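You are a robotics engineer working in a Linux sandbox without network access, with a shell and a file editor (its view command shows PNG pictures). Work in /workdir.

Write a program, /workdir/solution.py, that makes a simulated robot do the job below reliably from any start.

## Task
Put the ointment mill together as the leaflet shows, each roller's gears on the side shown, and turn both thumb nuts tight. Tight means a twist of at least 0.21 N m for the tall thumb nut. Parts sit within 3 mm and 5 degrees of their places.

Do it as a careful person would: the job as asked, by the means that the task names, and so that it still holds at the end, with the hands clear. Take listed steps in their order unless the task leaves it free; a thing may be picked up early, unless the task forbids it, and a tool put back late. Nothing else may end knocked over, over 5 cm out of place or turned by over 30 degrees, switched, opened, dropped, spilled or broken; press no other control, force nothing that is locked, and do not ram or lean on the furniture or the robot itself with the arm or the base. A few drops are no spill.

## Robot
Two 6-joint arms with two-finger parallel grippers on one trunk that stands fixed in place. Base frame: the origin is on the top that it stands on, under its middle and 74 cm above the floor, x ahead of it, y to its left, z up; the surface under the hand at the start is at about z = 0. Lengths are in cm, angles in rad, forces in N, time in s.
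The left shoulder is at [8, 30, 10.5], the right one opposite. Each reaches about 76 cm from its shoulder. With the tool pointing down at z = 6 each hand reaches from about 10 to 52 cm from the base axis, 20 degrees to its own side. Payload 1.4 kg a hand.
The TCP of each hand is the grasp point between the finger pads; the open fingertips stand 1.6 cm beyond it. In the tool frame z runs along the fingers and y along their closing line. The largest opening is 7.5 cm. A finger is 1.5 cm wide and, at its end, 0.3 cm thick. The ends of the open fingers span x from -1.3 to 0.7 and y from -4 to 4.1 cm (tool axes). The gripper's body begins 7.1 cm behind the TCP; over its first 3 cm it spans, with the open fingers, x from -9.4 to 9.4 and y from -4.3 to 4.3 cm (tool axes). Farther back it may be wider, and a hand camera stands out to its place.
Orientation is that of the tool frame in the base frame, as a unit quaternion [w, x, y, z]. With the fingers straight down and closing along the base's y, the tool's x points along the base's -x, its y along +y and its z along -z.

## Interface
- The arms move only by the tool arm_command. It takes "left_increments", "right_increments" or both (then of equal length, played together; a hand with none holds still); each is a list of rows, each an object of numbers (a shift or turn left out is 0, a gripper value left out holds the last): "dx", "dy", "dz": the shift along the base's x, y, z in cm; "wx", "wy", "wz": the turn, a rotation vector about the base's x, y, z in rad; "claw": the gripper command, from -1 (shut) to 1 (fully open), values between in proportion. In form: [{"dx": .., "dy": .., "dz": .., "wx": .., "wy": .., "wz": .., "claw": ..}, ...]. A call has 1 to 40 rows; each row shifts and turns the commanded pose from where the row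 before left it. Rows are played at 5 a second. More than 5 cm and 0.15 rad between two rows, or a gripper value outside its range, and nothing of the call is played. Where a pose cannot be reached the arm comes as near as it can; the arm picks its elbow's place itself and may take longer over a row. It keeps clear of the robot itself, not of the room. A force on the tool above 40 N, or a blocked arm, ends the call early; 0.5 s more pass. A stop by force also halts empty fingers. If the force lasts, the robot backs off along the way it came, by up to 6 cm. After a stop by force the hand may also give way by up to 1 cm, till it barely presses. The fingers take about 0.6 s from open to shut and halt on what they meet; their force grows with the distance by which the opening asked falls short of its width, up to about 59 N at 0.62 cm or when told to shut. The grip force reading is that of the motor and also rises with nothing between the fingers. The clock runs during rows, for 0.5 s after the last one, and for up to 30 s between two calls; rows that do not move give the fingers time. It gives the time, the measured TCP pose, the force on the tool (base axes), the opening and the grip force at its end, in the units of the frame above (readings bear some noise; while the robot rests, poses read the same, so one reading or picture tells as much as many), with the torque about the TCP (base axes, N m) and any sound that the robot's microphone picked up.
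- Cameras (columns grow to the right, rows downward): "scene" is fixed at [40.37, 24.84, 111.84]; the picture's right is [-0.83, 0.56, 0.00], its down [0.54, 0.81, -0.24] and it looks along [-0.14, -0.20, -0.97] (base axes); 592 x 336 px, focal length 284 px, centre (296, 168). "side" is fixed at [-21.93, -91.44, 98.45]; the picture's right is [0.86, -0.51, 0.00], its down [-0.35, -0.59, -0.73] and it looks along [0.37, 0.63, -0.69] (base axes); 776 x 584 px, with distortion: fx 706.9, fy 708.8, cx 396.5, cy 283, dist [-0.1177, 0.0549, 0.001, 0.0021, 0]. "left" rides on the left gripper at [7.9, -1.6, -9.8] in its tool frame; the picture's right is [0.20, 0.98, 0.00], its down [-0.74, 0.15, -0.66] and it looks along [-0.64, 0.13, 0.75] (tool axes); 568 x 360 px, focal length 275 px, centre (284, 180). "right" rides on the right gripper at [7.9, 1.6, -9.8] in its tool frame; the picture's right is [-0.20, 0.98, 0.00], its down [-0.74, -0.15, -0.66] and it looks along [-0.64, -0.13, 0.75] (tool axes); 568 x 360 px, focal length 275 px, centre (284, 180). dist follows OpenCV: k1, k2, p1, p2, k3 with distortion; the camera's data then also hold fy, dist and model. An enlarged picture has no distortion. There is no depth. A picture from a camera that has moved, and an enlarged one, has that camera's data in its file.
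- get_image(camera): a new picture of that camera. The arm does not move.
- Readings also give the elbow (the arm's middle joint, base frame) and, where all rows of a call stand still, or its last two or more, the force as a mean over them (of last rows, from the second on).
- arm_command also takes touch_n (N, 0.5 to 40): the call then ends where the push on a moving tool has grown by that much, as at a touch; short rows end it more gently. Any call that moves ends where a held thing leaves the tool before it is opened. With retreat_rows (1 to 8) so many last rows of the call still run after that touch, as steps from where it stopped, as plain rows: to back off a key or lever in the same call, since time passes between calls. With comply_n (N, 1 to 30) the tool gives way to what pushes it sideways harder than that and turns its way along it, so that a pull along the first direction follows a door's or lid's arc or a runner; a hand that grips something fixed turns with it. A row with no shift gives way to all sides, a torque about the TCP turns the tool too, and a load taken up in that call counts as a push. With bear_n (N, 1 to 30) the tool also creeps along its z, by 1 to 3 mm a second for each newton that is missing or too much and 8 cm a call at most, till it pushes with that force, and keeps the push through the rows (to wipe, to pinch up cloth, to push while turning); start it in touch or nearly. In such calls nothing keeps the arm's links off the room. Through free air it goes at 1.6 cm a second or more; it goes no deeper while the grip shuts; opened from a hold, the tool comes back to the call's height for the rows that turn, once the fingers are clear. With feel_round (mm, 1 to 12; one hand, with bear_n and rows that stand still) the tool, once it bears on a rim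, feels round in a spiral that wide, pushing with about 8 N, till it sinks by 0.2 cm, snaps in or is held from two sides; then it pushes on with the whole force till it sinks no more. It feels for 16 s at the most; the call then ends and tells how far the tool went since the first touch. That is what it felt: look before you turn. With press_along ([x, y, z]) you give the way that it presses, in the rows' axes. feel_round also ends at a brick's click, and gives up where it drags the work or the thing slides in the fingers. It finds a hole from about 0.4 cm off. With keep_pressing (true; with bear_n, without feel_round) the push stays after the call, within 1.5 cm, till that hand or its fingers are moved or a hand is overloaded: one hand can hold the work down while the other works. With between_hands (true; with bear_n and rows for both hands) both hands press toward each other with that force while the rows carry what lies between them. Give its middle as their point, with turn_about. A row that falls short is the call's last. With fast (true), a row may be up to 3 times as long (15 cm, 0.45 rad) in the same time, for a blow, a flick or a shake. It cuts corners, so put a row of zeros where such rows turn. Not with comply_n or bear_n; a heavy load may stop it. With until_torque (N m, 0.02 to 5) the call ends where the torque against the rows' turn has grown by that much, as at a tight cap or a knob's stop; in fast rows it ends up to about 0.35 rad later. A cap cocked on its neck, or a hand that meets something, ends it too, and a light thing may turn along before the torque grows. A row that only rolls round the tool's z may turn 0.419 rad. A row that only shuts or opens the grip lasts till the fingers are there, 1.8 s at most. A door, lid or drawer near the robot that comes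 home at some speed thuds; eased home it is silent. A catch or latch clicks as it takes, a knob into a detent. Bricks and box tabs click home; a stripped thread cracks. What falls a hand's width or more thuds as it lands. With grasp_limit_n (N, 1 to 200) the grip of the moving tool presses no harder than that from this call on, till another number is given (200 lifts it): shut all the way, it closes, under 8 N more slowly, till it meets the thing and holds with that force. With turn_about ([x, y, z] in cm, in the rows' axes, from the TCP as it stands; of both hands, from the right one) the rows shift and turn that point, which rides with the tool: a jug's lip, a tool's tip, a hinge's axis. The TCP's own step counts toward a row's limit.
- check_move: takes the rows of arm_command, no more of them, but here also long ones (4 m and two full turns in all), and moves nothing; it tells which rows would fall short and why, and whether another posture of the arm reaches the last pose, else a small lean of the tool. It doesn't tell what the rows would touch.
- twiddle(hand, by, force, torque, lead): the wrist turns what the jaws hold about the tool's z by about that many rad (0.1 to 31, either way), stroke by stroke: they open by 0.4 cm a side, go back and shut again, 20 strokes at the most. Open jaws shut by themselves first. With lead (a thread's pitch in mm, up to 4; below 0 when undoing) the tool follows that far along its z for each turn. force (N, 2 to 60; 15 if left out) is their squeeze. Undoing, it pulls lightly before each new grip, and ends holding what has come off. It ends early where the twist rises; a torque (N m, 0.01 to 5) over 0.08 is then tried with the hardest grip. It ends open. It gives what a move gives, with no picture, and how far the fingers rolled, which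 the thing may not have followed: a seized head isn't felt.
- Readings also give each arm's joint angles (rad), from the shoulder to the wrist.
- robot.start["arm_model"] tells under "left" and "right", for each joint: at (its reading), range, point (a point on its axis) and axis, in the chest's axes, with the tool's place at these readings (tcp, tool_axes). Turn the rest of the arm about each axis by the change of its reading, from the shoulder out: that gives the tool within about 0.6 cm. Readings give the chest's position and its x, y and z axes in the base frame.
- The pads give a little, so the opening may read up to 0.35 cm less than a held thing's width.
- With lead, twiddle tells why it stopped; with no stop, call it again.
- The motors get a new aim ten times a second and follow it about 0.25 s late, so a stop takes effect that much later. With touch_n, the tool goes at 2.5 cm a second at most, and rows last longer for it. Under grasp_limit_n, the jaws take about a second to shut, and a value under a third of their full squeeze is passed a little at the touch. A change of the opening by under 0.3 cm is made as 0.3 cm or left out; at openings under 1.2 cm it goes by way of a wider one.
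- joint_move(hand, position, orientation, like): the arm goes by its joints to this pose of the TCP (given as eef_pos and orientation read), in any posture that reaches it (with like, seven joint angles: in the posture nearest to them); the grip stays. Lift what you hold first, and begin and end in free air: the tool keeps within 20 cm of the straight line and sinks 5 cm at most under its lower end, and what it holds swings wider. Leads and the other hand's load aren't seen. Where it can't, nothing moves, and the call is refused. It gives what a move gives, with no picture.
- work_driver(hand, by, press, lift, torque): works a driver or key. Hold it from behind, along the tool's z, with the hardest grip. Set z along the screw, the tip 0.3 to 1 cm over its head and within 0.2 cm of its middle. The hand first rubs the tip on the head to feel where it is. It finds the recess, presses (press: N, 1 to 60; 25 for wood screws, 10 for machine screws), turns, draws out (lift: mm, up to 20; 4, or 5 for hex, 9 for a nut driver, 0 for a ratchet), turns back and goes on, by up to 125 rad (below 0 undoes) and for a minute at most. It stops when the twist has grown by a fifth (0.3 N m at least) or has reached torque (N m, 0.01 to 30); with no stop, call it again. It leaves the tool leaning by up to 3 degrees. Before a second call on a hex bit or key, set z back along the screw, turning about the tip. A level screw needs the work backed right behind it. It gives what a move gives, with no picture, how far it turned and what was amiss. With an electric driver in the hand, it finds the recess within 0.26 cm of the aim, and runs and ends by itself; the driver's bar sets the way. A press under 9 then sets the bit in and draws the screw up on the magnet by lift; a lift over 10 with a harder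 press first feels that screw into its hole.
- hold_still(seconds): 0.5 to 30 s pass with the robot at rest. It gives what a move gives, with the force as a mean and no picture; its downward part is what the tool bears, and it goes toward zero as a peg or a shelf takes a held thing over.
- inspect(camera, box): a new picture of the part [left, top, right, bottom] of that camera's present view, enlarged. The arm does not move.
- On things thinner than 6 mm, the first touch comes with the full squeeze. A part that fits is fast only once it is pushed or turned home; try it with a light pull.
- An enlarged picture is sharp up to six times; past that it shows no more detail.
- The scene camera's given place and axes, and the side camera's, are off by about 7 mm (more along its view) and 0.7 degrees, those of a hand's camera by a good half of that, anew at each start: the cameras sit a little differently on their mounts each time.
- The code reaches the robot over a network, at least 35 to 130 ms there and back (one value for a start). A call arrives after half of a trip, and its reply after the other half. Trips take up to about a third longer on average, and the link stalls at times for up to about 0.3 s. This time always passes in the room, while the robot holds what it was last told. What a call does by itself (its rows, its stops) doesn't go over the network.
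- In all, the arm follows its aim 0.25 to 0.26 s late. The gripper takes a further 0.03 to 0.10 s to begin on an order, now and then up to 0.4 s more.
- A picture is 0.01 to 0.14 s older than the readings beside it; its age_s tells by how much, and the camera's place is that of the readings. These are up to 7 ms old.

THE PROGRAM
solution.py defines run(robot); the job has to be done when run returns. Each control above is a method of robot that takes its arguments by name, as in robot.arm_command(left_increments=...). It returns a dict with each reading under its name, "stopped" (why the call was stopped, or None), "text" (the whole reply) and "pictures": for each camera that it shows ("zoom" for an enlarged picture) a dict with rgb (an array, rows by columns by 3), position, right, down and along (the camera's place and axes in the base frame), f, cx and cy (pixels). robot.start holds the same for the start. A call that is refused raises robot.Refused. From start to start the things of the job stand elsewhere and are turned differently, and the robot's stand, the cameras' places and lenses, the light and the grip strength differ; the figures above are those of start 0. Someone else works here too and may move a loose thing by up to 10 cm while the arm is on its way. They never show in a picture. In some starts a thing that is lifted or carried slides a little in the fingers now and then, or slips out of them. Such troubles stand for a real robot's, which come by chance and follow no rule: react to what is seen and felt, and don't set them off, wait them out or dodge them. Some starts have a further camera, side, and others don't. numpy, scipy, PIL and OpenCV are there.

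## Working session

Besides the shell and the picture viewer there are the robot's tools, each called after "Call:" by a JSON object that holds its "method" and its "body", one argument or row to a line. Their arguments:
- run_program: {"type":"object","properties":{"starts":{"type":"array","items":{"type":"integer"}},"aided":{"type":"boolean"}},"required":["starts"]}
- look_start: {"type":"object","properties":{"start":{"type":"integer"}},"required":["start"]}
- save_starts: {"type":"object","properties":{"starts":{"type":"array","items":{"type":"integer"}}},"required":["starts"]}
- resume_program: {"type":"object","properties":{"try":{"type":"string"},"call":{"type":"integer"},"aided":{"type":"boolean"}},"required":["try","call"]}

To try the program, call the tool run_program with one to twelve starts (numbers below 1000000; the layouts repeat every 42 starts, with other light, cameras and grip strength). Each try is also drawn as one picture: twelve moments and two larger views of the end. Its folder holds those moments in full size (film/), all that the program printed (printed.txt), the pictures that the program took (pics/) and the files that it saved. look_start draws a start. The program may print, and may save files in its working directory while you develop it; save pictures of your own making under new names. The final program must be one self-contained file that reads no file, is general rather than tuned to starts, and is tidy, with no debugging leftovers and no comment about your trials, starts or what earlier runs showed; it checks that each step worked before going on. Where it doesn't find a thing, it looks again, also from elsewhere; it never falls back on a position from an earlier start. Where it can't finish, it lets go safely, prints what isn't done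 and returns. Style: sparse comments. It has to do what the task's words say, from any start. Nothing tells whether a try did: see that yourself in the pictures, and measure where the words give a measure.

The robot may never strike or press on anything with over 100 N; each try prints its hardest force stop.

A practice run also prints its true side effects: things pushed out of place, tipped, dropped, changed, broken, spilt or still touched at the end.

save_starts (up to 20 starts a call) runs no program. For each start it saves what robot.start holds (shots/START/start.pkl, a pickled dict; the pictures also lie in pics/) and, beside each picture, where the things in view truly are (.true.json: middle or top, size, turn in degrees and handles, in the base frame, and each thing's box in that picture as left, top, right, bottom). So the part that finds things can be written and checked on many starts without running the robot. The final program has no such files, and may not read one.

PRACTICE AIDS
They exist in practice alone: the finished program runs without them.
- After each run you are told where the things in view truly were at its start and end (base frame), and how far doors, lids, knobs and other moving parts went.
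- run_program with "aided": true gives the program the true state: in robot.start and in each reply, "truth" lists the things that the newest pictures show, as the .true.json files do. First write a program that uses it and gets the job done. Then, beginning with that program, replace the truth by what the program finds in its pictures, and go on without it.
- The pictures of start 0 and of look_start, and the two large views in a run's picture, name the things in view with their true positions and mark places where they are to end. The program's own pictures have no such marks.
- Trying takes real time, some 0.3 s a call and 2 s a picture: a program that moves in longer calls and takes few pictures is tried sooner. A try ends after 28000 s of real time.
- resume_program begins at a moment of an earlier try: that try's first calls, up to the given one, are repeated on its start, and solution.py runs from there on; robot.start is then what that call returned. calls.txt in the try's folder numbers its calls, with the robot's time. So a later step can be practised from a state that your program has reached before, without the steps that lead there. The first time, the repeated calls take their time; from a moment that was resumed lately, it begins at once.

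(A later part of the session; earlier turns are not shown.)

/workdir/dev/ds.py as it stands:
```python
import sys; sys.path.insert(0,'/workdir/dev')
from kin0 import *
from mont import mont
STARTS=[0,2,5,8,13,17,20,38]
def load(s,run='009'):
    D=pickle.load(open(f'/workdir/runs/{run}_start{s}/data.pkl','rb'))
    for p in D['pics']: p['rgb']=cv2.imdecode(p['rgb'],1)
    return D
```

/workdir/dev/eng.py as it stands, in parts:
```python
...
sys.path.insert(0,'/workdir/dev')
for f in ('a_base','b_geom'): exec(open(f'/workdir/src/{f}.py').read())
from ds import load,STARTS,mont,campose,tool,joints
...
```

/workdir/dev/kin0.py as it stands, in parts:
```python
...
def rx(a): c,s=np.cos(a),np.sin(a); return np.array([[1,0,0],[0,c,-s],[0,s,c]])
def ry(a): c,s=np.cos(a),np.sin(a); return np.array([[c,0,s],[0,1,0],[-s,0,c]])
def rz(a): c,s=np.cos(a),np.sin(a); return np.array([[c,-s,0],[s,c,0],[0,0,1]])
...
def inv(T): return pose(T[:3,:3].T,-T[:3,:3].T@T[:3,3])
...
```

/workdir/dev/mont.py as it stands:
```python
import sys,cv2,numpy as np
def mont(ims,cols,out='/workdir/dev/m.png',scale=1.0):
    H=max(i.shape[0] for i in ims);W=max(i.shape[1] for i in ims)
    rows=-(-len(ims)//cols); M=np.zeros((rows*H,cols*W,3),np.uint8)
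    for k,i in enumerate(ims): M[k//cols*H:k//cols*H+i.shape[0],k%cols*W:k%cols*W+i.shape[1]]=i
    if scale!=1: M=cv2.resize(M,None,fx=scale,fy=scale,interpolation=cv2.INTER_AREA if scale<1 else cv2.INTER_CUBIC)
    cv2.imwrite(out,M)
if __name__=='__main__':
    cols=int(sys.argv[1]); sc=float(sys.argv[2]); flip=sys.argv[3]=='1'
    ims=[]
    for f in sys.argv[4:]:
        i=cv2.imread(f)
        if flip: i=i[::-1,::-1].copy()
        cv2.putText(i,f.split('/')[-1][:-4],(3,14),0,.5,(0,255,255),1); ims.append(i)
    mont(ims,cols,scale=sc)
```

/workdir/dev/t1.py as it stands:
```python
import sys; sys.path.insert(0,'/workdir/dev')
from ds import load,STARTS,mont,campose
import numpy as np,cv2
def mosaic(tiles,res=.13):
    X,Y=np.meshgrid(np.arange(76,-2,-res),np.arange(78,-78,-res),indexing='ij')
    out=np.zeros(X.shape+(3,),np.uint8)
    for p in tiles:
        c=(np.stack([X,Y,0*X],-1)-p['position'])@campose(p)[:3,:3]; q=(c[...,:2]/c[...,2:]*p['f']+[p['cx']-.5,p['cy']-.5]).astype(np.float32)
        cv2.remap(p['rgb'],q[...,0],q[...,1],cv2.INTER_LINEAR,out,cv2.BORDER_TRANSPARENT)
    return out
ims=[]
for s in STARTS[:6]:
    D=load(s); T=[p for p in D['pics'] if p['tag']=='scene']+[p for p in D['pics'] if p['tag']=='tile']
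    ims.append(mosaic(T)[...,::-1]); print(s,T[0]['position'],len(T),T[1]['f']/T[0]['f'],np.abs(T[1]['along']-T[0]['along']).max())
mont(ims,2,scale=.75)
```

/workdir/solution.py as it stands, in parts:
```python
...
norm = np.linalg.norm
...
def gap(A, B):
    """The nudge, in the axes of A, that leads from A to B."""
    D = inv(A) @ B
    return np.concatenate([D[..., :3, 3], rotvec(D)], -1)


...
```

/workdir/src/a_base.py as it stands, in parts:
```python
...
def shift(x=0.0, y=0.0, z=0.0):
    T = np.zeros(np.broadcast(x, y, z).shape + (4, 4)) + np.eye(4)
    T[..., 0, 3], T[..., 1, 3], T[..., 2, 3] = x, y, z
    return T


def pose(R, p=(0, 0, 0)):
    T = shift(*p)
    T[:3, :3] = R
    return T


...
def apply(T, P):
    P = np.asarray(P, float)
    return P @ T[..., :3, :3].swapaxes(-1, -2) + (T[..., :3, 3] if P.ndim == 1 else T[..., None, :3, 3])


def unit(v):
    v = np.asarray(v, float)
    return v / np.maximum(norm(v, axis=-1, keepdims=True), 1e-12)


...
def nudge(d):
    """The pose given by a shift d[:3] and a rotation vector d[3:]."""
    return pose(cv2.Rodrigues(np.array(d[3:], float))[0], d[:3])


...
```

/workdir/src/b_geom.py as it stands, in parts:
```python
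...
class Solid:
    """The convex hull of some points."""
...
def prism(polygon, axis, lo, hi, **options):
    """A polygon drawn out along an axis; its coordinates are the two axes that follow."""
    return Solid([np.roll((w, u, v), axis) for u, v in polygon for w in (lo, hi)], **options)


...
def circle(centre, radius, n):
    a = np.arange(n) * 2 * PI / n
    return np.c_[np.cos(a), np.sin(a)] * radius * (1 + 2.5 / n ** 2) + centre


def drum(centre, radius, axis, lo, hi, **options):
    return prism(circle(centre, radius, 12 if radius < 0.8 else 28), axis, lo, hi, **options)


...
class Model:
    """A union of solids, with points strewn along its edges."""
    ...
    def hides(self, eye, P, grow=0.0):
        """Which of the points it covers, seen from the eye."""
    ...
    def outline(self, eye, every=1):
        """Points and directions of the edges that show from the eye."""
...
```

View /workdir/dev/m.png

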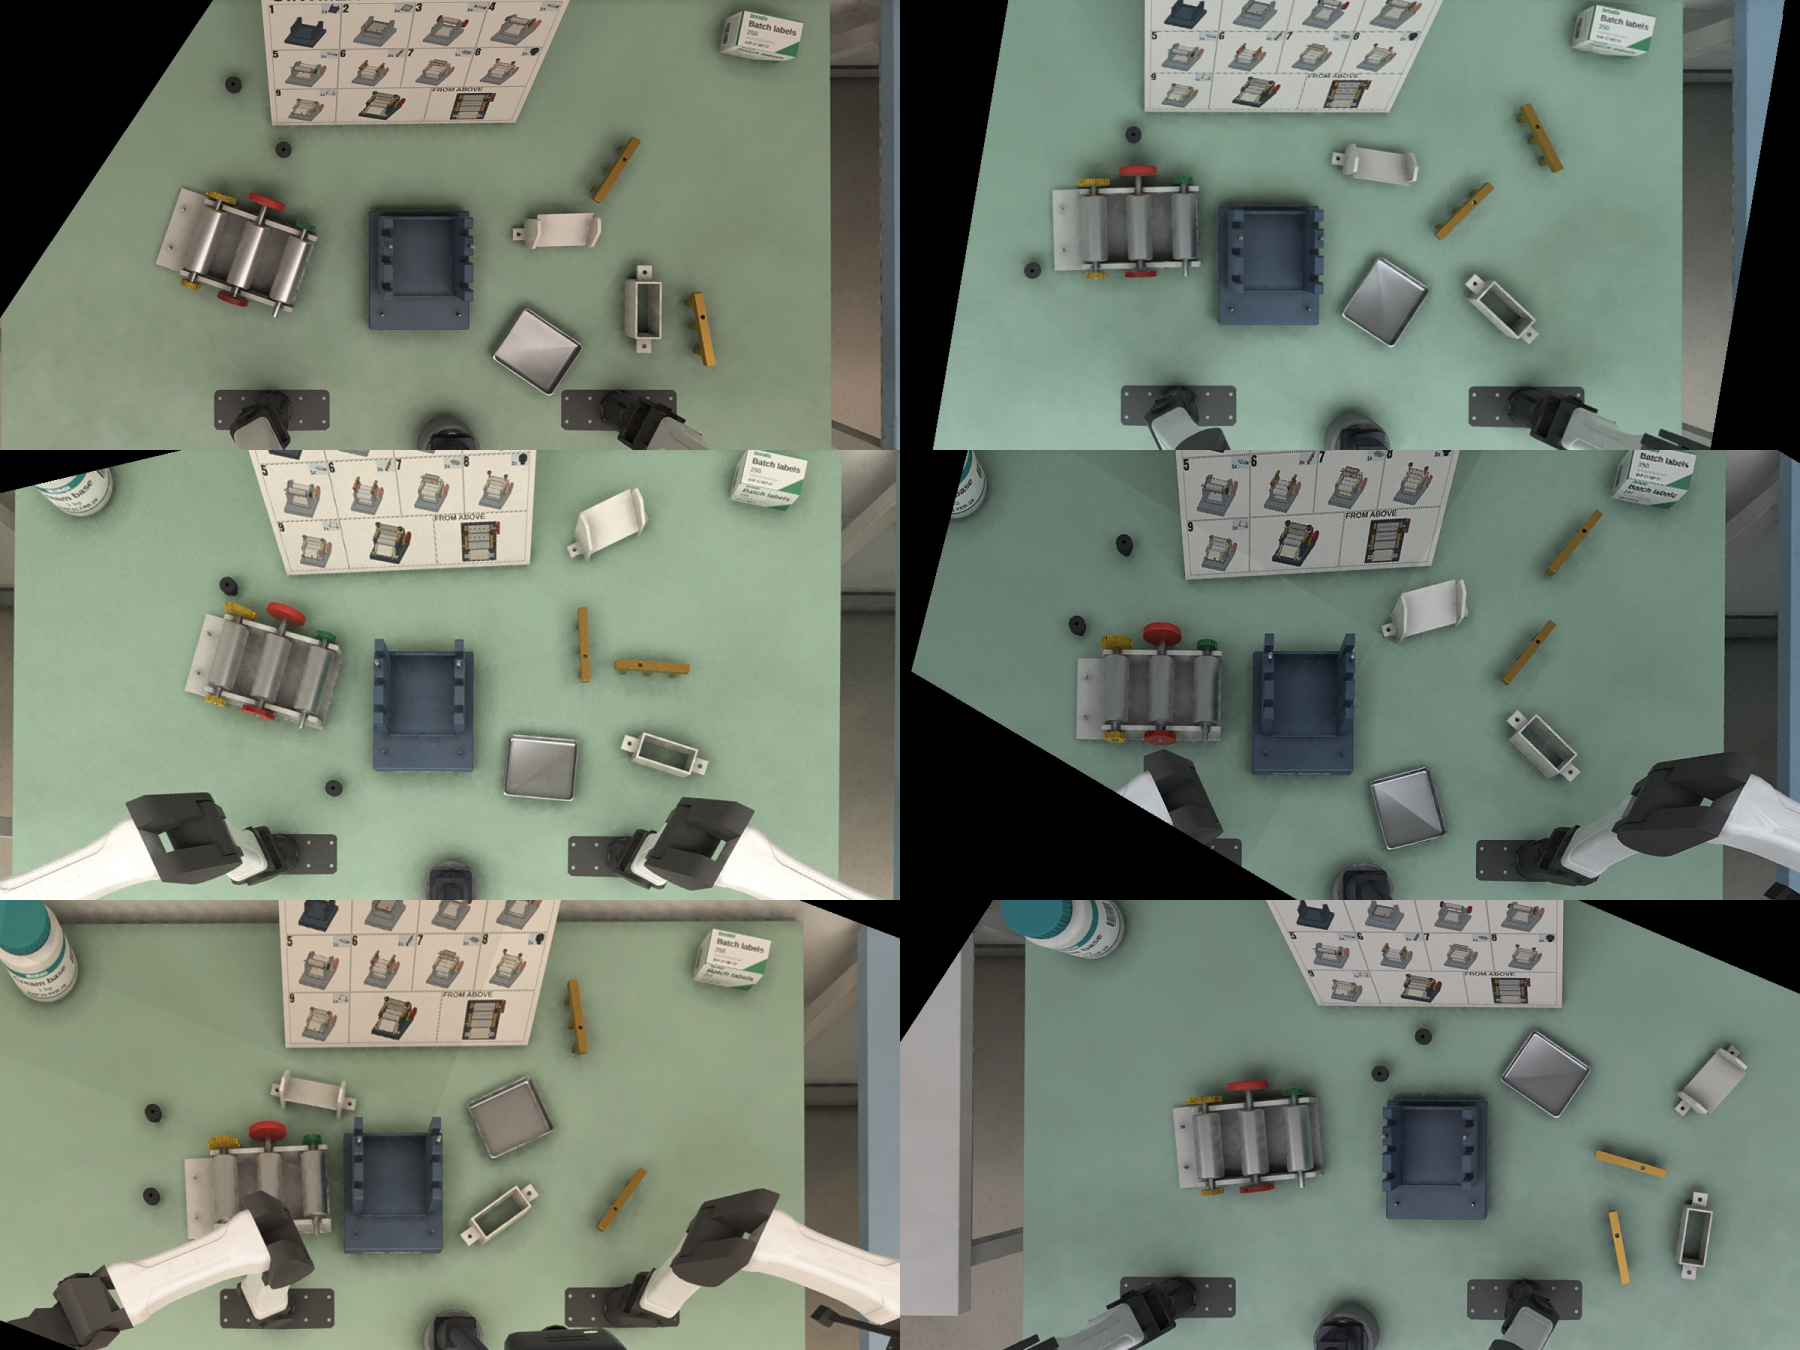

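```bash
cd /workdir && cat > src/c_parts.py <<'E'
# ---------------------------------------------------------------- the parts (cm; x, y as in the assembled mill)

SLOTS = (6.7, 2.5, -1.7)
STUD_X, STUD_Y, STUD_TOP = 4.6, 6.25, 14.3
FLOOR, WALL_TOP, AXLE = 2.6, 11.25, 8.25


def slotted(lo, hi, slots):
    """The spans that the slots leave standing."""
    ends = sorted([lo, hi] + [slot + 0.55 * s for slot in slots for s in BOTH])
    return zip(ends[::2], ends[1::2])


def frame_model():
    solids = [box((-10.08, 10.08), (-8.5, 8.5), (0.1, FLOOR), bevel=0.3),
              box((-4.3, -4.0), (-5.25, 5.25), (FLOOR, 2.85)), box((8.65, 9.1), (-5.55, 5.55), (FLOOR, 3.8))]
    for s in BOTH:
        y, low, top = (5.55 * s, 6.95 * s), AXLE - 0.48, WALL_TOP
        solids += [drum((-7.4, 6.4 * s), 0.26, 2, FLOOR, 4.2, bevel=0.15), box((-4.1, 9.1), y, (FLOOR, low)),
                   drum((STUD_X, STUD_Y * s), 0.28, 2, top, STUD_TOP - 0.1, bevel=0.15)]
        solids += [prism([(low, a), (low, b), (top - 0.3, b), (top, b - 0.3), (top, a + 0.3), (top - 0.3, a)],
                         1, *y, bevel=0.06) for a, b in slotted(-4.1, 9.1, SLOTS)]
    return Model(solids)


def rack_model():
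    solids = [box((-7, 7), (-12.42, 12.42), (0, 0.3), bevel=0.1)]
    for s in BOTH:
        x = (5.86 * s, 6.66 * s)
        solids += [box(x, (-12.42, 7.28), (0.3, 3.4))]
        solids += [box(x, y, (3.4, 4.48)) for y in slotted(-12.42, 7.28, (-9.95, -2.45, 5.05))]
    return Model(solids)


def roller_model(*discs):
    end = max(8.28, *(x for _, x, _ in discs))
    return Model([drum((0, 0), 2.08, 0, -5.22, 5.22, bevel=0.25), drum((0, 0), 0.48, 0, -8.28, end)]
                 + [drum((0, 0), radius, 0, a, b, bevel=0.1) for radius, a, b in discs])


def pan_model():
    def ring(inset):
        return [(x * 5.37 + (0.72 - inset) * np.cos(a), y * 4.57 + (0.72 - inset) * np.sin(a))
                for k, (x, y) in enumerate(((1, 1), (-1, 1), (-1, -1), (1, -1))) for a in (k + np.arange(5) / 4) * PI / 2]
    return Model([prism(ring(0), 2, 0.15, 1.8, bevel=0.08)])


def bar_model():
    legs = [box((x - 0.49, x + 0.49), (-0.69, 0.69), (0, 2.41), bevel=0.06) for x in (-4.2, 0, 4.2)]
    return Model([box((-6.2, 6.2), (-0.71, 0.71), (2.41, 3.6), bevel=0.06)] + legs, rim((2.1, 0), 0.377, 3.6))


def hopper_model():
    solids, holes = [], []
    for s in BOTH:
        solids += [box((1.86 * s, 2.19 * s), (-4.79, 4.79), (0, 3.7)), box((-1.86, 1.86), (4.46 * s, 4.79 * s), (0, 3.7)),
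                   box((-1.2, 1.2), (4.79 * s, 7.4 * s), (1.95, 2.4))]
        holes += rim((0, STUD_Y * s), 0.397, 2.4)
    return Model(solids, holes)


def nut_model():
    return Model([drum((0, 0), 0.734, 2, 0, 1.58), drum((0, 0), 1.38, 2, 1.58, 2.89, bevel=0.08)], rim((0, 0), 0.33, 2.89))


def chute_model():
    solids, holes = [prism([(1.63, -2.64), (5.26, 2.92), (5.1, 3.02), (1.47, -2.54)], 1, -4.6, 4.6)], []
    for s in BOTH:
        solids += [prism([(0, -2.8), (0, 2.2), (6.3, 2.2), (6.56, 1.94), (6.56, -0.11), (3.57, -2.8)], 1, 4.6 * s, 5.2 * s,
                         bevel=0.08), box((-1.4, 0.6), (5.2 * s, 7.4 * s), (0, 0.75), bevel=0.06)]
        holes += rim((-0.4, 6.4 * s), 0.375, 0.75)
    return Model(solids, holes)


@functools.lru_cache(None)
def hand_model(side, opening):
    sections = ((1.6, -0.55, 0.25), (-1.2, -2.95, 0.75), (-3.7, -5.1, 1.8), (-5.6, -9.4, 2.5), (-7.1, -9.4, 1.5))
    solids = [box((-9.6, 0.7), (-4.3, 4.3), (-9.6, -7.1)), prism(circle((-4.4, 0), 3, 8), 2, -17, -9.6),
              box((7.4, 9.7), (-0.5 * side, -2.9 * side), (-11.7, -9.3)),
              Solid([(x, y + a, z + b) for x, y, z in ((-1.5, 0, -12.3), (8, -1.7 * side, -11)) for a, b in circle((0, 0), 0.5, 4)])]
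    solids += [Solid([(x, s * (opening / 2 + y), z) for z, back, thick in pair for x in (back, 0.6) for y in (0, thick)])
               for s in BOTH for pair in zip(sections, sections[1:])]
    return Model(solids), Model(solids[:1] + solids[4:])


def grip(point, across, pitches):
    """Tool poses that put the finger ends at the point, closing along `across`'s y, for each lean and both ways round."""
    return [shift(*point) @ across @ rz(way) @ ry(PI + pitch) @ shift(z=-1.3)
            for way in (0, PI) for pitch in np.radians(pitches)]


class Kind:
    """A sort of thing: its shape and colour, its symmetries, how it may lie and how it may be held."""

    def __init__(self, name, model, colour, turns=None, rests=(), grips=(), width=0.0):
        self.name, self.model, self.colour, self.width = name, model, colour, width
        self.turns = np.eye(4)[None] if turns is None else turns
        self.rests = [np.eye(4)] + [shift(z=-apply(T, model.corners)[:, 2].min()) @ T for T in rests]
        self.grips = np.array(grips)


HALVES, ALL_ROUND = np.array([0, PI]), np.arange(24) * PI / 12
FRAME = Kind("frame", frame_model(), "blue")
RACK = Kind("rack", rack_model(), "pale")
LEAFLET = Kind("leaflet", Model([prism([(0, -9.65), (0, 9.65), (26.5, 3.8)], 1, -21, 21)]), "pale")
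PAN = Kind("drip pan", pan_model(), "grey", rz(HALVES))
RED = Kind("red roller", roller_model((2.62, -8.16, -7.24), (3.17, 8.87, 10.09)), "red", rx(ALL_ROUND))
YELLOW = Kind("yellow roller", roller_model((1.63, -8.16, -7.24), (2.62, 7.24, 8.16)), "yellow", rx(ALL_ROUND))
GREEN = Kind("green roller", roller_model((1.63, 7.24, 8.16)), "green", rx(ALL_ROUND))
BAR = Kind("bearing bar", bar_model(), "yellow")
HOPPER = Kind("hopper", hopper_model(), "pale", rz(HALVES))
NUT = Kind("thumb nut", nut_model(), "black", rz(ALL_ROUND))
CHUTE = Kind("chute", chute_model(), "pale")


E
cat > dev/t2.py <<'E'
import sys,time; sys.path.insert(0,'/workdir/dev')
from ds import load,STARTS,mont,campose
t=time.time()
for f in ('a_base','b_geom','c_parts'): exec(open(f'/workdir/src/{f}.py').read())
print(time.time()-t,[(k.name,len(k.model.p),len(k.model.offsets),len(k.model.skin)) for k in (FRAME,RACK,PAN,RED,BAR,HOPPER,NUT,CHUTE)])
t=time.time(); print(len(hand_model(1,4)[0].skin),time.time()-t)
src=open('/workdir/dev/t1.py').read(); exec(src[src.index('def mosaic'):src.index('ims=[]')])
ims=[];np.set_printoptions(precision=2,suppress=True)
for s in STARTS:
    D=load(s); T=[p for p in D['pics'] if p['tag']=='scene']+[p for p in D['pics'] if p['tag']=='tile']
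    m=mosaic(T); L=np.log(cv2.GaussianBlur(m.astype(np.float32),(0,0),1)+6); ref=np.median(L[100:500,250:950].reshape(-1,3),0); L-=ref
    C=np.stack([L[...,0]-L[...,1],L[...,2]-L[...,1],L.mean(2)],-1)
    ims.append(np.dstack([np.clip(norm(C[...,:2],axis=2)*800,0,255)]*3).astype(np.uint8))
    out=[]
    for t in D['truth']:
        c=np.array(t['centre']); y=np.radians(t['yaw']); n=t['name'].split()[-1]
        if n=='roller': n=t['name'].split()[0]; c=c+np.array([np.cos(y),np.sin(y),0])*(8.6 if n=='red' else 7.7)
        e=T[0]['position']; g=e+(c-e)*e[2]/(e[2]-c[2]); i,j=int((76-g[0])/.13),int((78-g[1])/.13); W=C[max(0,i-16):i+16,max(0,j-16):j+16].reshape(-1,3); d=norm(W[:,:2],axis=1)
        if n in('red','yellow','bar'): W=W[d>.6]
        elif n=='green': W=W[W[:,0]<-.2]
        elif n=='nut': W=W[W[:,2]<-.6]
        else: W=W[d>.12]
        if len(W) and n not in('box','tub'): out.append(f'{n}{np.median(W,0)}')
    if s in(0,2,8,13,38): print(s,np.exp(ref).round(),' '.join(out).replace('  ',' '))
mont(ims,2,scale=.55)
E
python3 dev/t2.py
```

```text
0.3662843704223633 [('frame', 1746, 150, 1109), ('rack', 796, 66, 528), ('drip pan', 248, 22, 262), ('red roller', 456, 104, 246), ('bearing bar', 322, 24, 151), ('hopper', 500, 36, 186), ('thumb nut', 154, 44, 55), ('chute', 524, 34, 189)]
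698 0.058637142181396484
0 [129. 140. 118.] pan[0.14 0.14 0.39] chute[0.16 0.09 0.4 ] hopper[ 0.14 0.05 -0.4 ] bar[ 0.37 -0.57 -0.22] bar[ 0.39 -0.56 -0.46] red[ 1.04 0.02 -0.56] yellow[ 0.33 -0.77 -0.41] green[-0.38 -0.21 -0.77] nut[ 0.13 0.12 -0.95] nut[ 0.13 0.11 -1.04] rack[ 0.15 0.1 -0.29] frame[ 0.03 0.26 -0.53] leaflet[0.17 0.08 0.32]
2 [127. 152. 137.] pan[ 0.13 0.11 -0.05] chute[0.16 0.06 0.19] hopper[0.13 0.05 0.06] bar[ 0.39 -0.57 -0.39] bar[ 0.35 -0.59 -0.55] red[ 1.06 0.  -0.6 ] yellow[ 0.32 -0.83 -0.43] green[-0.42 -0.24 -0.79] nut[ 0.11 0.11 -0.99] nut[ 0.12 0.11 -0.84] rack[ 0.15 0.08 -0.41] frame[ 0.  0.26 -0.54] leaflet[0.16 0.07 0.29]
8 [107. 127. 115.] pan[0.14 0.12 0.14] chute[0.16 0.09 0.42] hopper[0.12 0.05 0.1 ] bar[ 0.39 -0.59 -0.44] bar[ 0.4 -0.57 -0.44] red[ 1.14 -0.01 -0.96] yellow[ 0.32 -0.84 -0.56] green[-0.45 -0.24 -0.92] nut[ 0.1  0.11 -1.1 ] nut[ 0.13 0.13 -1.06] rack[ 0.15 0.09 -0.44] frame[-0.01 0.28 -0.63]
13 [143. 152. 126.] pan[ 0.13 0.1 -0.08] chute[0.15 0.06 0.18] hopper[0.12 0.07 0.18] bar[ 0.37 -0.58 -0.41] bar[ 0.39 -0.61 -0.48] red[ 1.11 -0.02 -0.89] yellow[ 0.32 -0.91 -0.58] green[-0.44 -0.25 -0.93] nut[ 0.11 0.1 -0.97] nut[ 0.11 0.1 -1.02] rack[ 0.14 0.08 -0.42] frame[-0.01 0.27 -0.62] leaflet[0.15 0.08 0.27]
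38 [142. 164. 148.] pan[ 0.13 0.1 -0.08] chute[0.15 0.05 0.21] hopper[0.13 0.06 0.25] bar[ 0.39 -0.59 -0.47] bar[ 0.38 -0.59 -0.38] red[ 1.08 -0.01 -0.79] yellow[ 0.31 -0.8 -0.52] green[-0.44 -0.24 -0.85] nut[ 0.1  0.1 -1.02] nut[ 0.13 0.1 -0.75] rack[ 0.14 0.08 -0.37] frame[-0.02 0.27 -0.64]
```

View /workdir/dev/m.png

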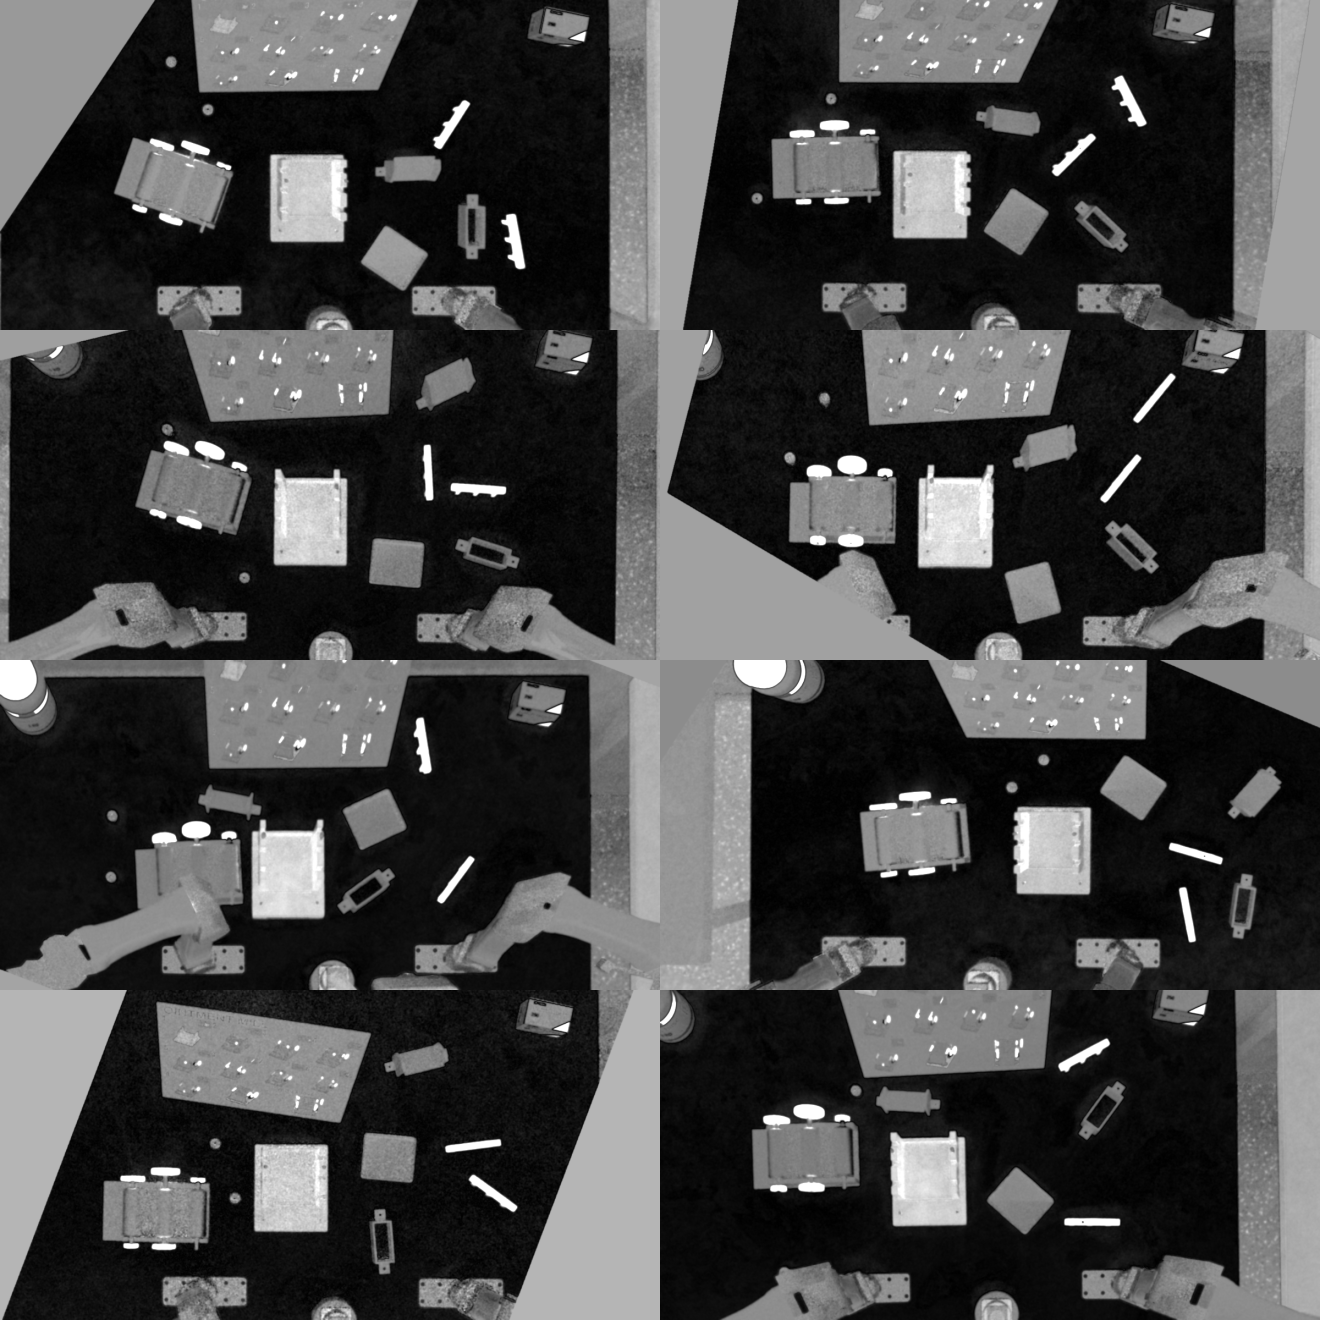

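```bash
cd /workdir && python3 - <<'E'
s=open('src/c_parts.py').read()
s=s.replace('pan_model(), "grey"','pan_model(), "pale"')
s=s.replace('''    def __init__(self, name, model, colour, turns=None, rests=(), grips=(), width=0.0):
        self.name, self.model, self.colour, self.width = name, model, colour, width
''','''    def __init__(self, name, model, colour, turns=None, rests=(), grips=(), width=0.0, plain=0):
        self.name, self.model, self.colour, self.width = name, model, colour, width
        self.painted = Model(model.solids[plain:]) if plain else model
''')
s=s.replace('rx(ALL_ROUND))','rx(ALL_ROUND), plain=2)')
open('src/c_parts.py','w').write(s)
E
cat > src/d_view.py <<'E'
# ---------------------------------------------------------------- pictures

def camera_pose(picture):
    U, _, V = np.linalg.svd(np.array([picture[axis] for axis in ("right", "down", "along")]).T)
    return pose(U @ V, picture["position"])


def grown(mask, pixels):
    kernel = cv2.getStructuringElement(cv2.MORPH_ELLIPSE, (2 * pixels + 1,) * 2)
    return cv2.dilate(mask.astype(np.uint8), kernel) > 0


class View:
    """A picture with its pinhole camera. `covers` are the (model, pose, growth) of all that may stand in the way."""

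    def __init__(self, rgb, camera, f, centre):
        self.rgb, self.camera, self.f, self.centre = np.ascontiguousarray(rgb), camera, f, np.array(centre)
        self.eye, self.size = camera[:3, 3], np.array(rgb.shape[1::-1])
        self.seen = np.ones(rgb.shape[:2], bool)
        self.table_colour = None

    def project(self, P):
        P = apply(inv(self.camera), P)
        return np.clip(P[..., :2] / np.maximum(P[..., 2:], 0.01) * self.f + self.centre, -2e4, 2e4)

    def ground(self, uv, z=0.0):
        """Where the rays of these pixels reach the height z."""
        ray = np.insert((uv - self.centre) / self.f, 2, 1, axis=-1) @ self.camera[:3, :3].T
        return self.eye + ray * (z - self.eye[2]) / np.minimum(ray[..., 2:], -0.05)

    def at(self, image, uv):
        u, v = np.moveaxis(np.clip(uv, 0, self.size - 1).astype(int), -1, 0)
        return image[v, u]

    def shows(self, P, covers=()):
        uv = self.project(P)
        shown = ((uv > 3) & (uv < self.size - 3)).all(1) & self.at(self.seen, uv)
        for model, T, growth in covers:
            back = inv(T)
            shown[shown] = ~model.hides(apply(back, self.eye), apply(back, P[shown]), growth)
        return shown

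    def silhouette(self, model, T, corner=(0, 0), size=None, scale=1.0):
        image = np.zeros((self.size if size is None else size)[::-1], np.uint8)
        for solid in model.solids:
            uv = (self.project(apply(T, solid.corners)) - corner) * scale - 0.5
            cv2.fillConvexPoly(image, cv2.convexHull(np.int32(uv * 8)), 1, shift=3)
        return image > 0

    @functools.cached_property
    def colours(self):
        """Masks of the colours, told by how they differ from the table's."""
        smooth = cv2.GaussianBlur(self.rgb.astype(np.float32), (0, 0), 1.2)
        r, g, b = np.moveaxis(np.log((smooth + 6) / np.float32(self.table_colour + 6)), -1, 0)
        u, v, dark = r - g, b - g, r + g + b < -1.8
        bare = (np.hypot(u, v) < 0.075) & ~dark
        neutral = (np.hypot(u - 0.13, v - 0.09) < 0.12) & ~bare
        return dict(bare=bare, pale=neutral, black=neutral & dark, blue=(v - u > 0.13) & (v > 0.12),
                    yellow=(v < -0.25) & (u > 0.12), red=(u > 0.55) & (v > -0.25), green=u < -0.2)

    @functools.cached_property
    def image(self):
        """The picture in units of its own grain."""
        image = cv2.GaussianBlur(np.sqrt(self.rgb + np.float32(10)), (0, 0), 0.7)
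        steps = norm(image[::4, 2::4] - image[::4, :-2:4], axis=2)[self.seen[::4, 2::4]]
        return image / max(float(np.percentile(steps, 40)), 0.06)

    def edges(self, model, T, covers=(), every=1):
        """The model's visible edge points, their pixels and their normals in the picture."""
        P, t = model.outline(apply(inv(T), self.eye), every)
        shown = self.shows(apply(T, P), covers)
        P, ahead = apply(T, P[shown]), apply(T, (P + 0.01 * t)[shown])
        uv = self.project(P)
        return P, uv, unit(self.project(ahead) - uv)[:, ::-1] * (1, -1)

    def steps(self, uv, normals, reach):
        """Offsets and weights of the steps in colour along the normals."""
        s = np.arange(-reach - 2, reach + 3)
        lines = uv[:, None] + s[:, None] * normals[:, None] - 0.5
        profile = sum(cv2.remap(self.image, np.float32(lines + k * normals[:, None, ::-1] * (1, -1)), None, cv2.INTER_LINEAR,
                                borderMode=cv2.BORDER_REPLICATE) for k in (-2, 0, 2)) / 3
        rise = norm(profile[:, 2:] - profile[:, :-2], axis=2)
        a, b, c = rise[:, :-2], rise[:, 1:-1], rise[:, 2:]
        offsets = s[2:-2] + np.clip(0.5 * (a - c) / np.minimum(a - 2 * b + c, -1e-6), -0.5, 0.5)
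        return offsets, ((b >= a) & (b > c)) * np.clip(1 - 1.3 / np.maximum(b, 1), 0, 1)

    def fit(self, model, prior, spread, covers=(), start=None, pivot=None, reaches=(10, 7, 4, 3, 3)):
        """Lays the model's edges on the picture's. The prior is off by about `spread`, in the pivot's axes.

        Gives the pose and the share of edge points that were found."""
        pivot = shift(*apply(prior, model.middle)) if pivot is None else pivot
        T, share = prior if start is None else start, 0.0
        stiffness = np.diag(np.array(spread) ** -2.0)
        for reach in reaches:
            P, uv, normals = self.edges(model, T, covers)
            if len(P) < 12:
                return T, 0.0
            offsets, strengths = self.steps(uv, normals, reach)
            moved = T @ inv(prior) @ pivot
            C = apply(inv(self.camera), P)
            slope = np.c_[normals, -(normals * C[:, :2]).sum(1) / C[:, 2]] * self.f / C[:, 2:] @ (inv(self.camera) @ moved)[:3, :3]
            J, d, pull = np.c_[slope, np.cross(apply(inv(moved), P), slope)], np.zeros(6), stiffness @ gap(moved, pivot)
            for width in reach * np.array([0.5, 0.4, 0.3, 0.3]):
                near = strengths * np.exp(-0.5 * ((offsets - (J @ d)[:, None]) / width) ** 2)
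                best = near.argmax(1)[:, None]
                weights = near.max(1) / (2 * width) ** 2 * min(1, 200 / len(P))
                d = np.linalg.solve(J.T * weights @ J + stiffness,
                                    J.T * weights @ np.take_along_axis(offsets, best, 1)[:, 0] + pull)
            T = moved @ nudge(d) @ inv(moved) @ T
            share = ((abs(offsets - (J @ d)[:, None]) < 1.2) & (strengths > 0.3)).any(1).sum() / (len(P) + 4)
        return T, share

    def search(self, model, poses, reach, covers=()):
        """Of these poses, each shifted across the picture by up to the reach, the one whose edges suit best."""
        smooth = cv2.GaussianBlur(self.image, (0, 0), 2.2)
        gx, gy = cv2.Sobel(smooth, -1, 1, 0), cv2.Sobel(smooth, -1, 0, 1)
        xx, xy, yy = (gx * gx).sum(2), (gx * gy).sum(2), (gy * gy).sum(2)
        field = (xx - yy + 2j * xy) / (xx + yy + 30)
        best = (-1.0, poses[0])
        for T in poses:
            P, uv, normals = self.edges(model, T, covers, 1 + len(model.p) // 700)
            if len(P) >= 12:
                per_cm = self.f / apply(inv(self.camera), P)[:, 2].mean()
                span = np.arange(-round(reach * per_cm / 3), round(reach * per_cm / 3) + 1) * 3
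                moves = np.stack(np.meshgrid(span, span), -1).reshape(-1, 2)
                scores = (self.at(field, uv + moves[:, None]) @ (normals @ (1, -1j)) ** 2).real / len(P)
                move = self.camera[:3, :2] @ moves[scores.argmax()] / per_cm
                best = max(best, (scores.max(), shift(*move) @ T), key=lambda found: found[0])
        return best[1]

    def painted(self, kind, T, covers=()):
        """The share of the thing's visible painted side that has its colour."""
        uv = np.argwhere(self.silhouette(kind.painted, T) & self.seen)[:, ::-1] + 0.5
        own = norm(apply(T, kind.painted.middle) - self.eye)
        for model, there, _ in covers:
            if len(uv) and norm(apply(there, model.middle) - self.eye) < own:
                uv = uv[~self.at(self.silhouette(model, there), uv)]
        return self.at(self.colours[kind.colour], uv).mean() if len(uv) > 20 else 0.5


class Plan(View):
    """Pictures from one place, laid out on the table's plane."""
    CELL = 0.13

    def __init__(self, eye):
        size = np.int32(np.array([156, 78]) / self.CELL)
        super().__init__(np.zeros((*size[::-1], 3), np.uint8), shift(*eye) @ rz(-PI / 2) @ rx(PI), eye[2] / self.CELL,
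                         (np.array([78, 76]) - eye[1::-1]) / self.CELL)
        self.seen[:] = False

    def paste(self, view, wanted):
        corners = view.size * np.float32([(0.3, 0.3), (0.7, 0.3), (0.7, 0.7), (0.3, 0.7)])
        H = cv2.getPerspectiveTransform(np.float32(corners - 0.5), np.float32(self.project(view.ground(corners)) - 0.5))
        size = tuple(self.size.tolist())
        inside = wanted & (cv2.warpPerspective(np.uint8(view.seen) * 255, H, size) == 255)
        self.rgb[inside] = cv2.warpPerspective(view.rgb, H, size)[inside]
        self.seen |= inside

    @functools.cached_property
    def table(self):
        """The table's top, with all that stands on it."""
        _, labels, stats, _ = cv2.connectedComponentsWithStats(np.uint8(~grown(~(self.colours["bare"] & self.seen), 3)))
        large = np.r_[False, stats[1:, cv2.CC_STAT_AREA] > 3000]
        points = cv2.findNonZero(np.uint8(large[labels]))
        top = np.zeros(self.seen.shape, np.uint8)
        return top > 0 if points is None else cv2.fillConvexPoly(top, cv2.convexHull(points), 1) > 0

    def guesses(self, kind, taken, rests):
        """Poses, best first, at which the thing's silhouette suits a patch of its colour."""
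        free = self.seen & ~taken
        patches = np.uint8(self.colours[kind.colour] & free & (self.table | (kind is LEAFLET)))
        _, labels, stats, centres = cv2.connectedComponentsWithStats(cv2.morphologyEx(patches, cv2.MORPH_OPEN, np.ones((3, 3))))
        layers = [(kind.painted, self.colours[kind.colour])] + [(kind.model, ~self.colours["bare"])] * (kind.painted is not kind.model)
        fields = [np.where(mask, np.float32(1), np.float32(-1)) * free for _, mask in layers]
        scale, found = min(1.0, 3.5 / kind.model.radius), []
        half = np.full(2, int(kind.model.radius * 1.5 / self.CELL * scale))
        for rest, label in itertools.product(rests, range(1, len(stats))):
            area, middle = stats[label, cv2.CC_STAT_AREA] * scale ** 2, apply(rest, kind.model.middle)
            place = self.ground(centres[label], middle[2])
            poses = shift(*place) @ rz(np.arange(1 if kind is NUT and rest[2, 2] ** 2 > 0.9 else 48) * PI / 24) @ shift(*-middle) @ rest
            corner = centres[label] - half / scale
            if area < 0.25 * self.silhouette(kind.painted, poses[0], corner, 2 * half, scale).sum():
                continue
            M = np.c_[np.eye(2) * scale, 2 * half - centres[label] * scale]
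            windows = [cv2.warpAffine(field, M, tuple((4 * half).tolist())) for field in fields]
            for T in poses:
                shapes = [np.float32(self.silhouette(model, T, corner, 2 * half, scale)) for model, _ in layers]
                suits = sum(cv2.matchTemplate(w, s, cv2.TM_CCORR) / (s.sum() + 1) for w, s in zip(windows, shapes)) / len(layers)
                _, score, _, spot = cv2.minMaxLoc(suits)
                there = self.ground(centres[label] + (spot - half) / scale, middle[2])
                found.append((score - 0.3 * max(0, 1 - shapes[0].sum() / area), shift(*there - place) @ T))
        return sorted(found, key=lambda guess: -guess[0])

    def find(self, kind, taken, covers, rests):
        """The pose of a thing of this kind that lies on the table, or None."""
        best, tried = (0.45, None), []
        for suits, guess in self.guesses(kind, taken, rests):
            if suits < 0.25 or len(tried) == 8 + 2 * len(rests):
                break
            if not any(norm(gap(guess, T) / (3, 3, 3, 0.3, 0.3, 0.3)) < 1 for T in tried):
                tried.append(guess)
                T, share = self.fit(kind.model, guess, (2, 2, 0.01, 0.002, 0.002, 0.2), covers)
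                if share > 0.35 and (2 * share + suits) / 3 > best[0]:
                    best = ((2 * share + suits) / 3, T)
        return best[1]


E
mv src/d_arm.py src/e_arm.py
cat > dev/t3.py <<'E'
import sys,time; sys.path.insert(0,'/workdir/dev')
from ds import load,STARTS,mont
for f in ('a_base','b_geom','c_parts','d_view'): exec(open(f'/workdir/src/{f}.py').read())
np.set_printoptions(precision=2,suppress=True)
V=lambda p:View(p['rgb'],camera_pose(p),p['f'],(p['cx'],p['cy']))
for s in STARTS:
    D=load(s); Ts=[V(p) for p in D['pics'] if p['tag'] in('scene','tile')]; t0=time.time()
    pl=Plan(Ts[0].eye)
    for v in Ts: pl.paste(v,True)
    pl.table_colour=np.median(pl.rgb[100:500:4,250:950:4][pl.seen[100:500:4,250:950:4]],0)
    taken=np.zeros_like(pl.seen); cov=[]; out=[]
    for k,n,y0 in ((FRAME,'frame',90),(LEAFLET,'leaflet',90),(RACK,'rack',0),(RED,'red g',0),(YELLOW,'yellow',0),(GREEN,'green',0),(PAN,'pan',90),(CHUTE,'chute',90),(HOPPER,'hopper',90),(BAR,'bar',90),(BAR,'bar',90),(NUT,'nut',0),(NUT,'nut',0)):
        rol=k in(RED,YELLOW,GREEN)
        T=pl.find(k,tk0 if rol else taken,cov,[shift(z=3.9)] if rol else k.rests)
        if k is RACK: tk0=taken.copy()
        if T is None: out.append(n+' NONE'); continue
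        sh=pl.fit(k.model,T,(1,1,.01,.002,.002,.1),cov,reaches=(3,))[1]
        taken|=grown(pl.silhouette(k.model,T),3); cov.append((k.model,T,0))
        tr=[t for t in D['truth'] if n in t['name']]
        if not tr: out.append(f'{n} ? {T[:2,3]}'); continue
        t=min(tr,key=lambda t:norm(T[:2,3]-t['centre'][:2])); per=180 if k in(PAN,HOPPER) else 360
        dy=(np.degrees(np.arctan2(T[1,0],T[0,0]))-t['yaw']-y0+per/2)%per-per/2
        out.append(f"{n} {(apply(T,k.model.middle)[:2]-t['centre'][:2]).round(1)} {0 if k is NUT else dy:.0f} q{sh*100:.0f}")
    print(s,f'{time.time()-t0:.0f}s','; '.join(out))
E
python3 dev/t3.py
```

```text
0 3s frame [-0.9  0.8] -0 q91; leaflet [-0.9  0.8] -0 q76; rack [-1.2  0.9] -3 q60; red g [-0.9  0.9] 0 q86; yellow [-1.   0.6] -1 q77; green [-0.7  1.7] -2 q65; pan [-1.   0.8] -0 q83; chute [-0.9  0.9] -0 q93; hopper [-1.   0.8] 0 q93; bar [-1.   0.9] 0 q91; bar [-0.9  0.9] 0 q79; nut [-0.9  0.9] 0 q93; nut [-0.9  0.9] 0 q85
2 3s frame [-0.2 -0.4] -0 q85; leaflet [-2.4 -0.3] -0 q67; rack [-0.1 -0.5] -0 q73; red g [-0.1 -0.1] -1 q71; yellow [-0.1 -0.1] -1 q66; green [-0.1 -0.1] -1 q69; pan [-0.3 -0.6] 2 q66; chute [-0.2 -0.4] -1 q88; hopper [-0.3 -0.5] -0 q92; bar [-0.2 -0.6] 0 q93; bar [-0.2 -0.6] -0 q72; nut [-0.1 -0.3] 0 q93; nut [-0.1 -0.2] 0 q92
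5 3s frame [-0.2 -0.5] -0 q79; leaflet [-0.2 -0.9] -3 q65; rack [-0.  -0.6] -1 q74; red g [-0.1 -0.7] -1 q74; yellow [-0.1 -0.8] -0 q65; green [-0.1 -0.5] -4 q69; pan [-0.3 -0.7] -0 q81; chute [-51.2 -16.6] -11 q43; hopper [-18.9   3.1] 2 q53; bar [-0.4 -0.6] -0 q78; bar [-0.4 -0.5] -1 q67; nut [-0.1 -0.5] 0 q86; nut [-0.1 -0.9] 0 q88
8 3s frame [-0.6 -1.4] -0 q79; leaflet ? [64.64  7.33]; rack [-0.6 -1.3] 0 q76; red g [-0.6 -1.2] -0 q82; yellow [-0.5 -1.2] -0 q80; green [-0.4 -0.4] -7 q64; pan [-0.7 -1.8] -1 q88; chute [-0.5 -1.8] -0 q86; hopper [-0.9 -2.1] -1 q89; bar [-0.3 -2.4] -0 q95; bar [-0.6 -2.1] -1 q94; nut [-0.5 -1.4] 0 q91; nut [-0.5 -1.5] 0 q88
13 3s frame [-0.7  0.2] 0 q84; leaflet [ 0.5 -2. ] -171 q37; rack [-1.7  0.6] 4 q43; red g [-0.9 -0.2] 3 q60; yellow [-0.9  0.9] -14 q56; green [38.1 48.2] 35 q52; pan [-0.3  0.1] 5 q64; chute [-1.   0.1] 0 q90; hopper [-0.7  0.2] 0 q93; bar [-0.6  0.3] -0 q88; bar [-0.8  0.4] -0 q76; nut [-1.1 -0. ] 0 q89; nut [-1.  -0.1] 0 q86
17 3s frame [ 0.9 -0.4] -0 q86; leaflet [ 0.9 -0.8] -1 q79; rack [ 1.2 -0.4] -1 q84; red g [ 1.1 -0.5] -1 q76; yellow [ 1.2 -0.9] 0 q85; green [37.3 36.8] 94 q40; pan [ 0.7 -0.6] -1 q89; chute [ 0.4 -0.5] -1 q87; hopper [ 0.5 -0.3] -0 q85; bar [ 0.6 -0.3] -0 q94; bar [ 0.6 -0.3] -0 q90; nut [ 1.  -0.6] 0 q86; nut [ 0.9 -0.7] 0 q85
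20 3s frame [-1.  -0.5] -0 q76; leaflet [ 0.8 -1.2] 2 q53; rack [-0.9 -0.5] 180 q65; red g [-1.  -0.3] 0 q81; yellow [-0.9 -0.6] -5 q67; green [-1.  -0.3] 2 q69; pan [-1.1 -0.6] -0 q84; chute [-1. -1.] -0 q89; hopper [-13.6 -20.5] -89 q50; bar [-1.2 -1. ] 0 q93; bar [-1.3 -1. ] -0 q71; nut [-1.  -0.5] 0 q93; nut [-0.9 -0.6] 0 q93
38 3s frame [-0.1 -0.7] 1 q80; leaflet ? [66.24  7.99]; rack [-0.5 -0.5] 1 q77; red g [-0.5 -0.5] 1 q84; yellow [-0.6 -0.5] 0 q68; green [-0.3 -0.6] 1 q80; pan [ 0.4 -0.9] 2 q90; chute [-0.  -0.4] 1 q86; hopper [ 0.8 -0.9] 1 q94; bar [ 0.5 -1.2] 1 q79; bar [ 0.9 -0.6] 1 q73; nut [-0.2 -0.3] 0 q90; nut [-43.9 -58.9] 0 q53
```

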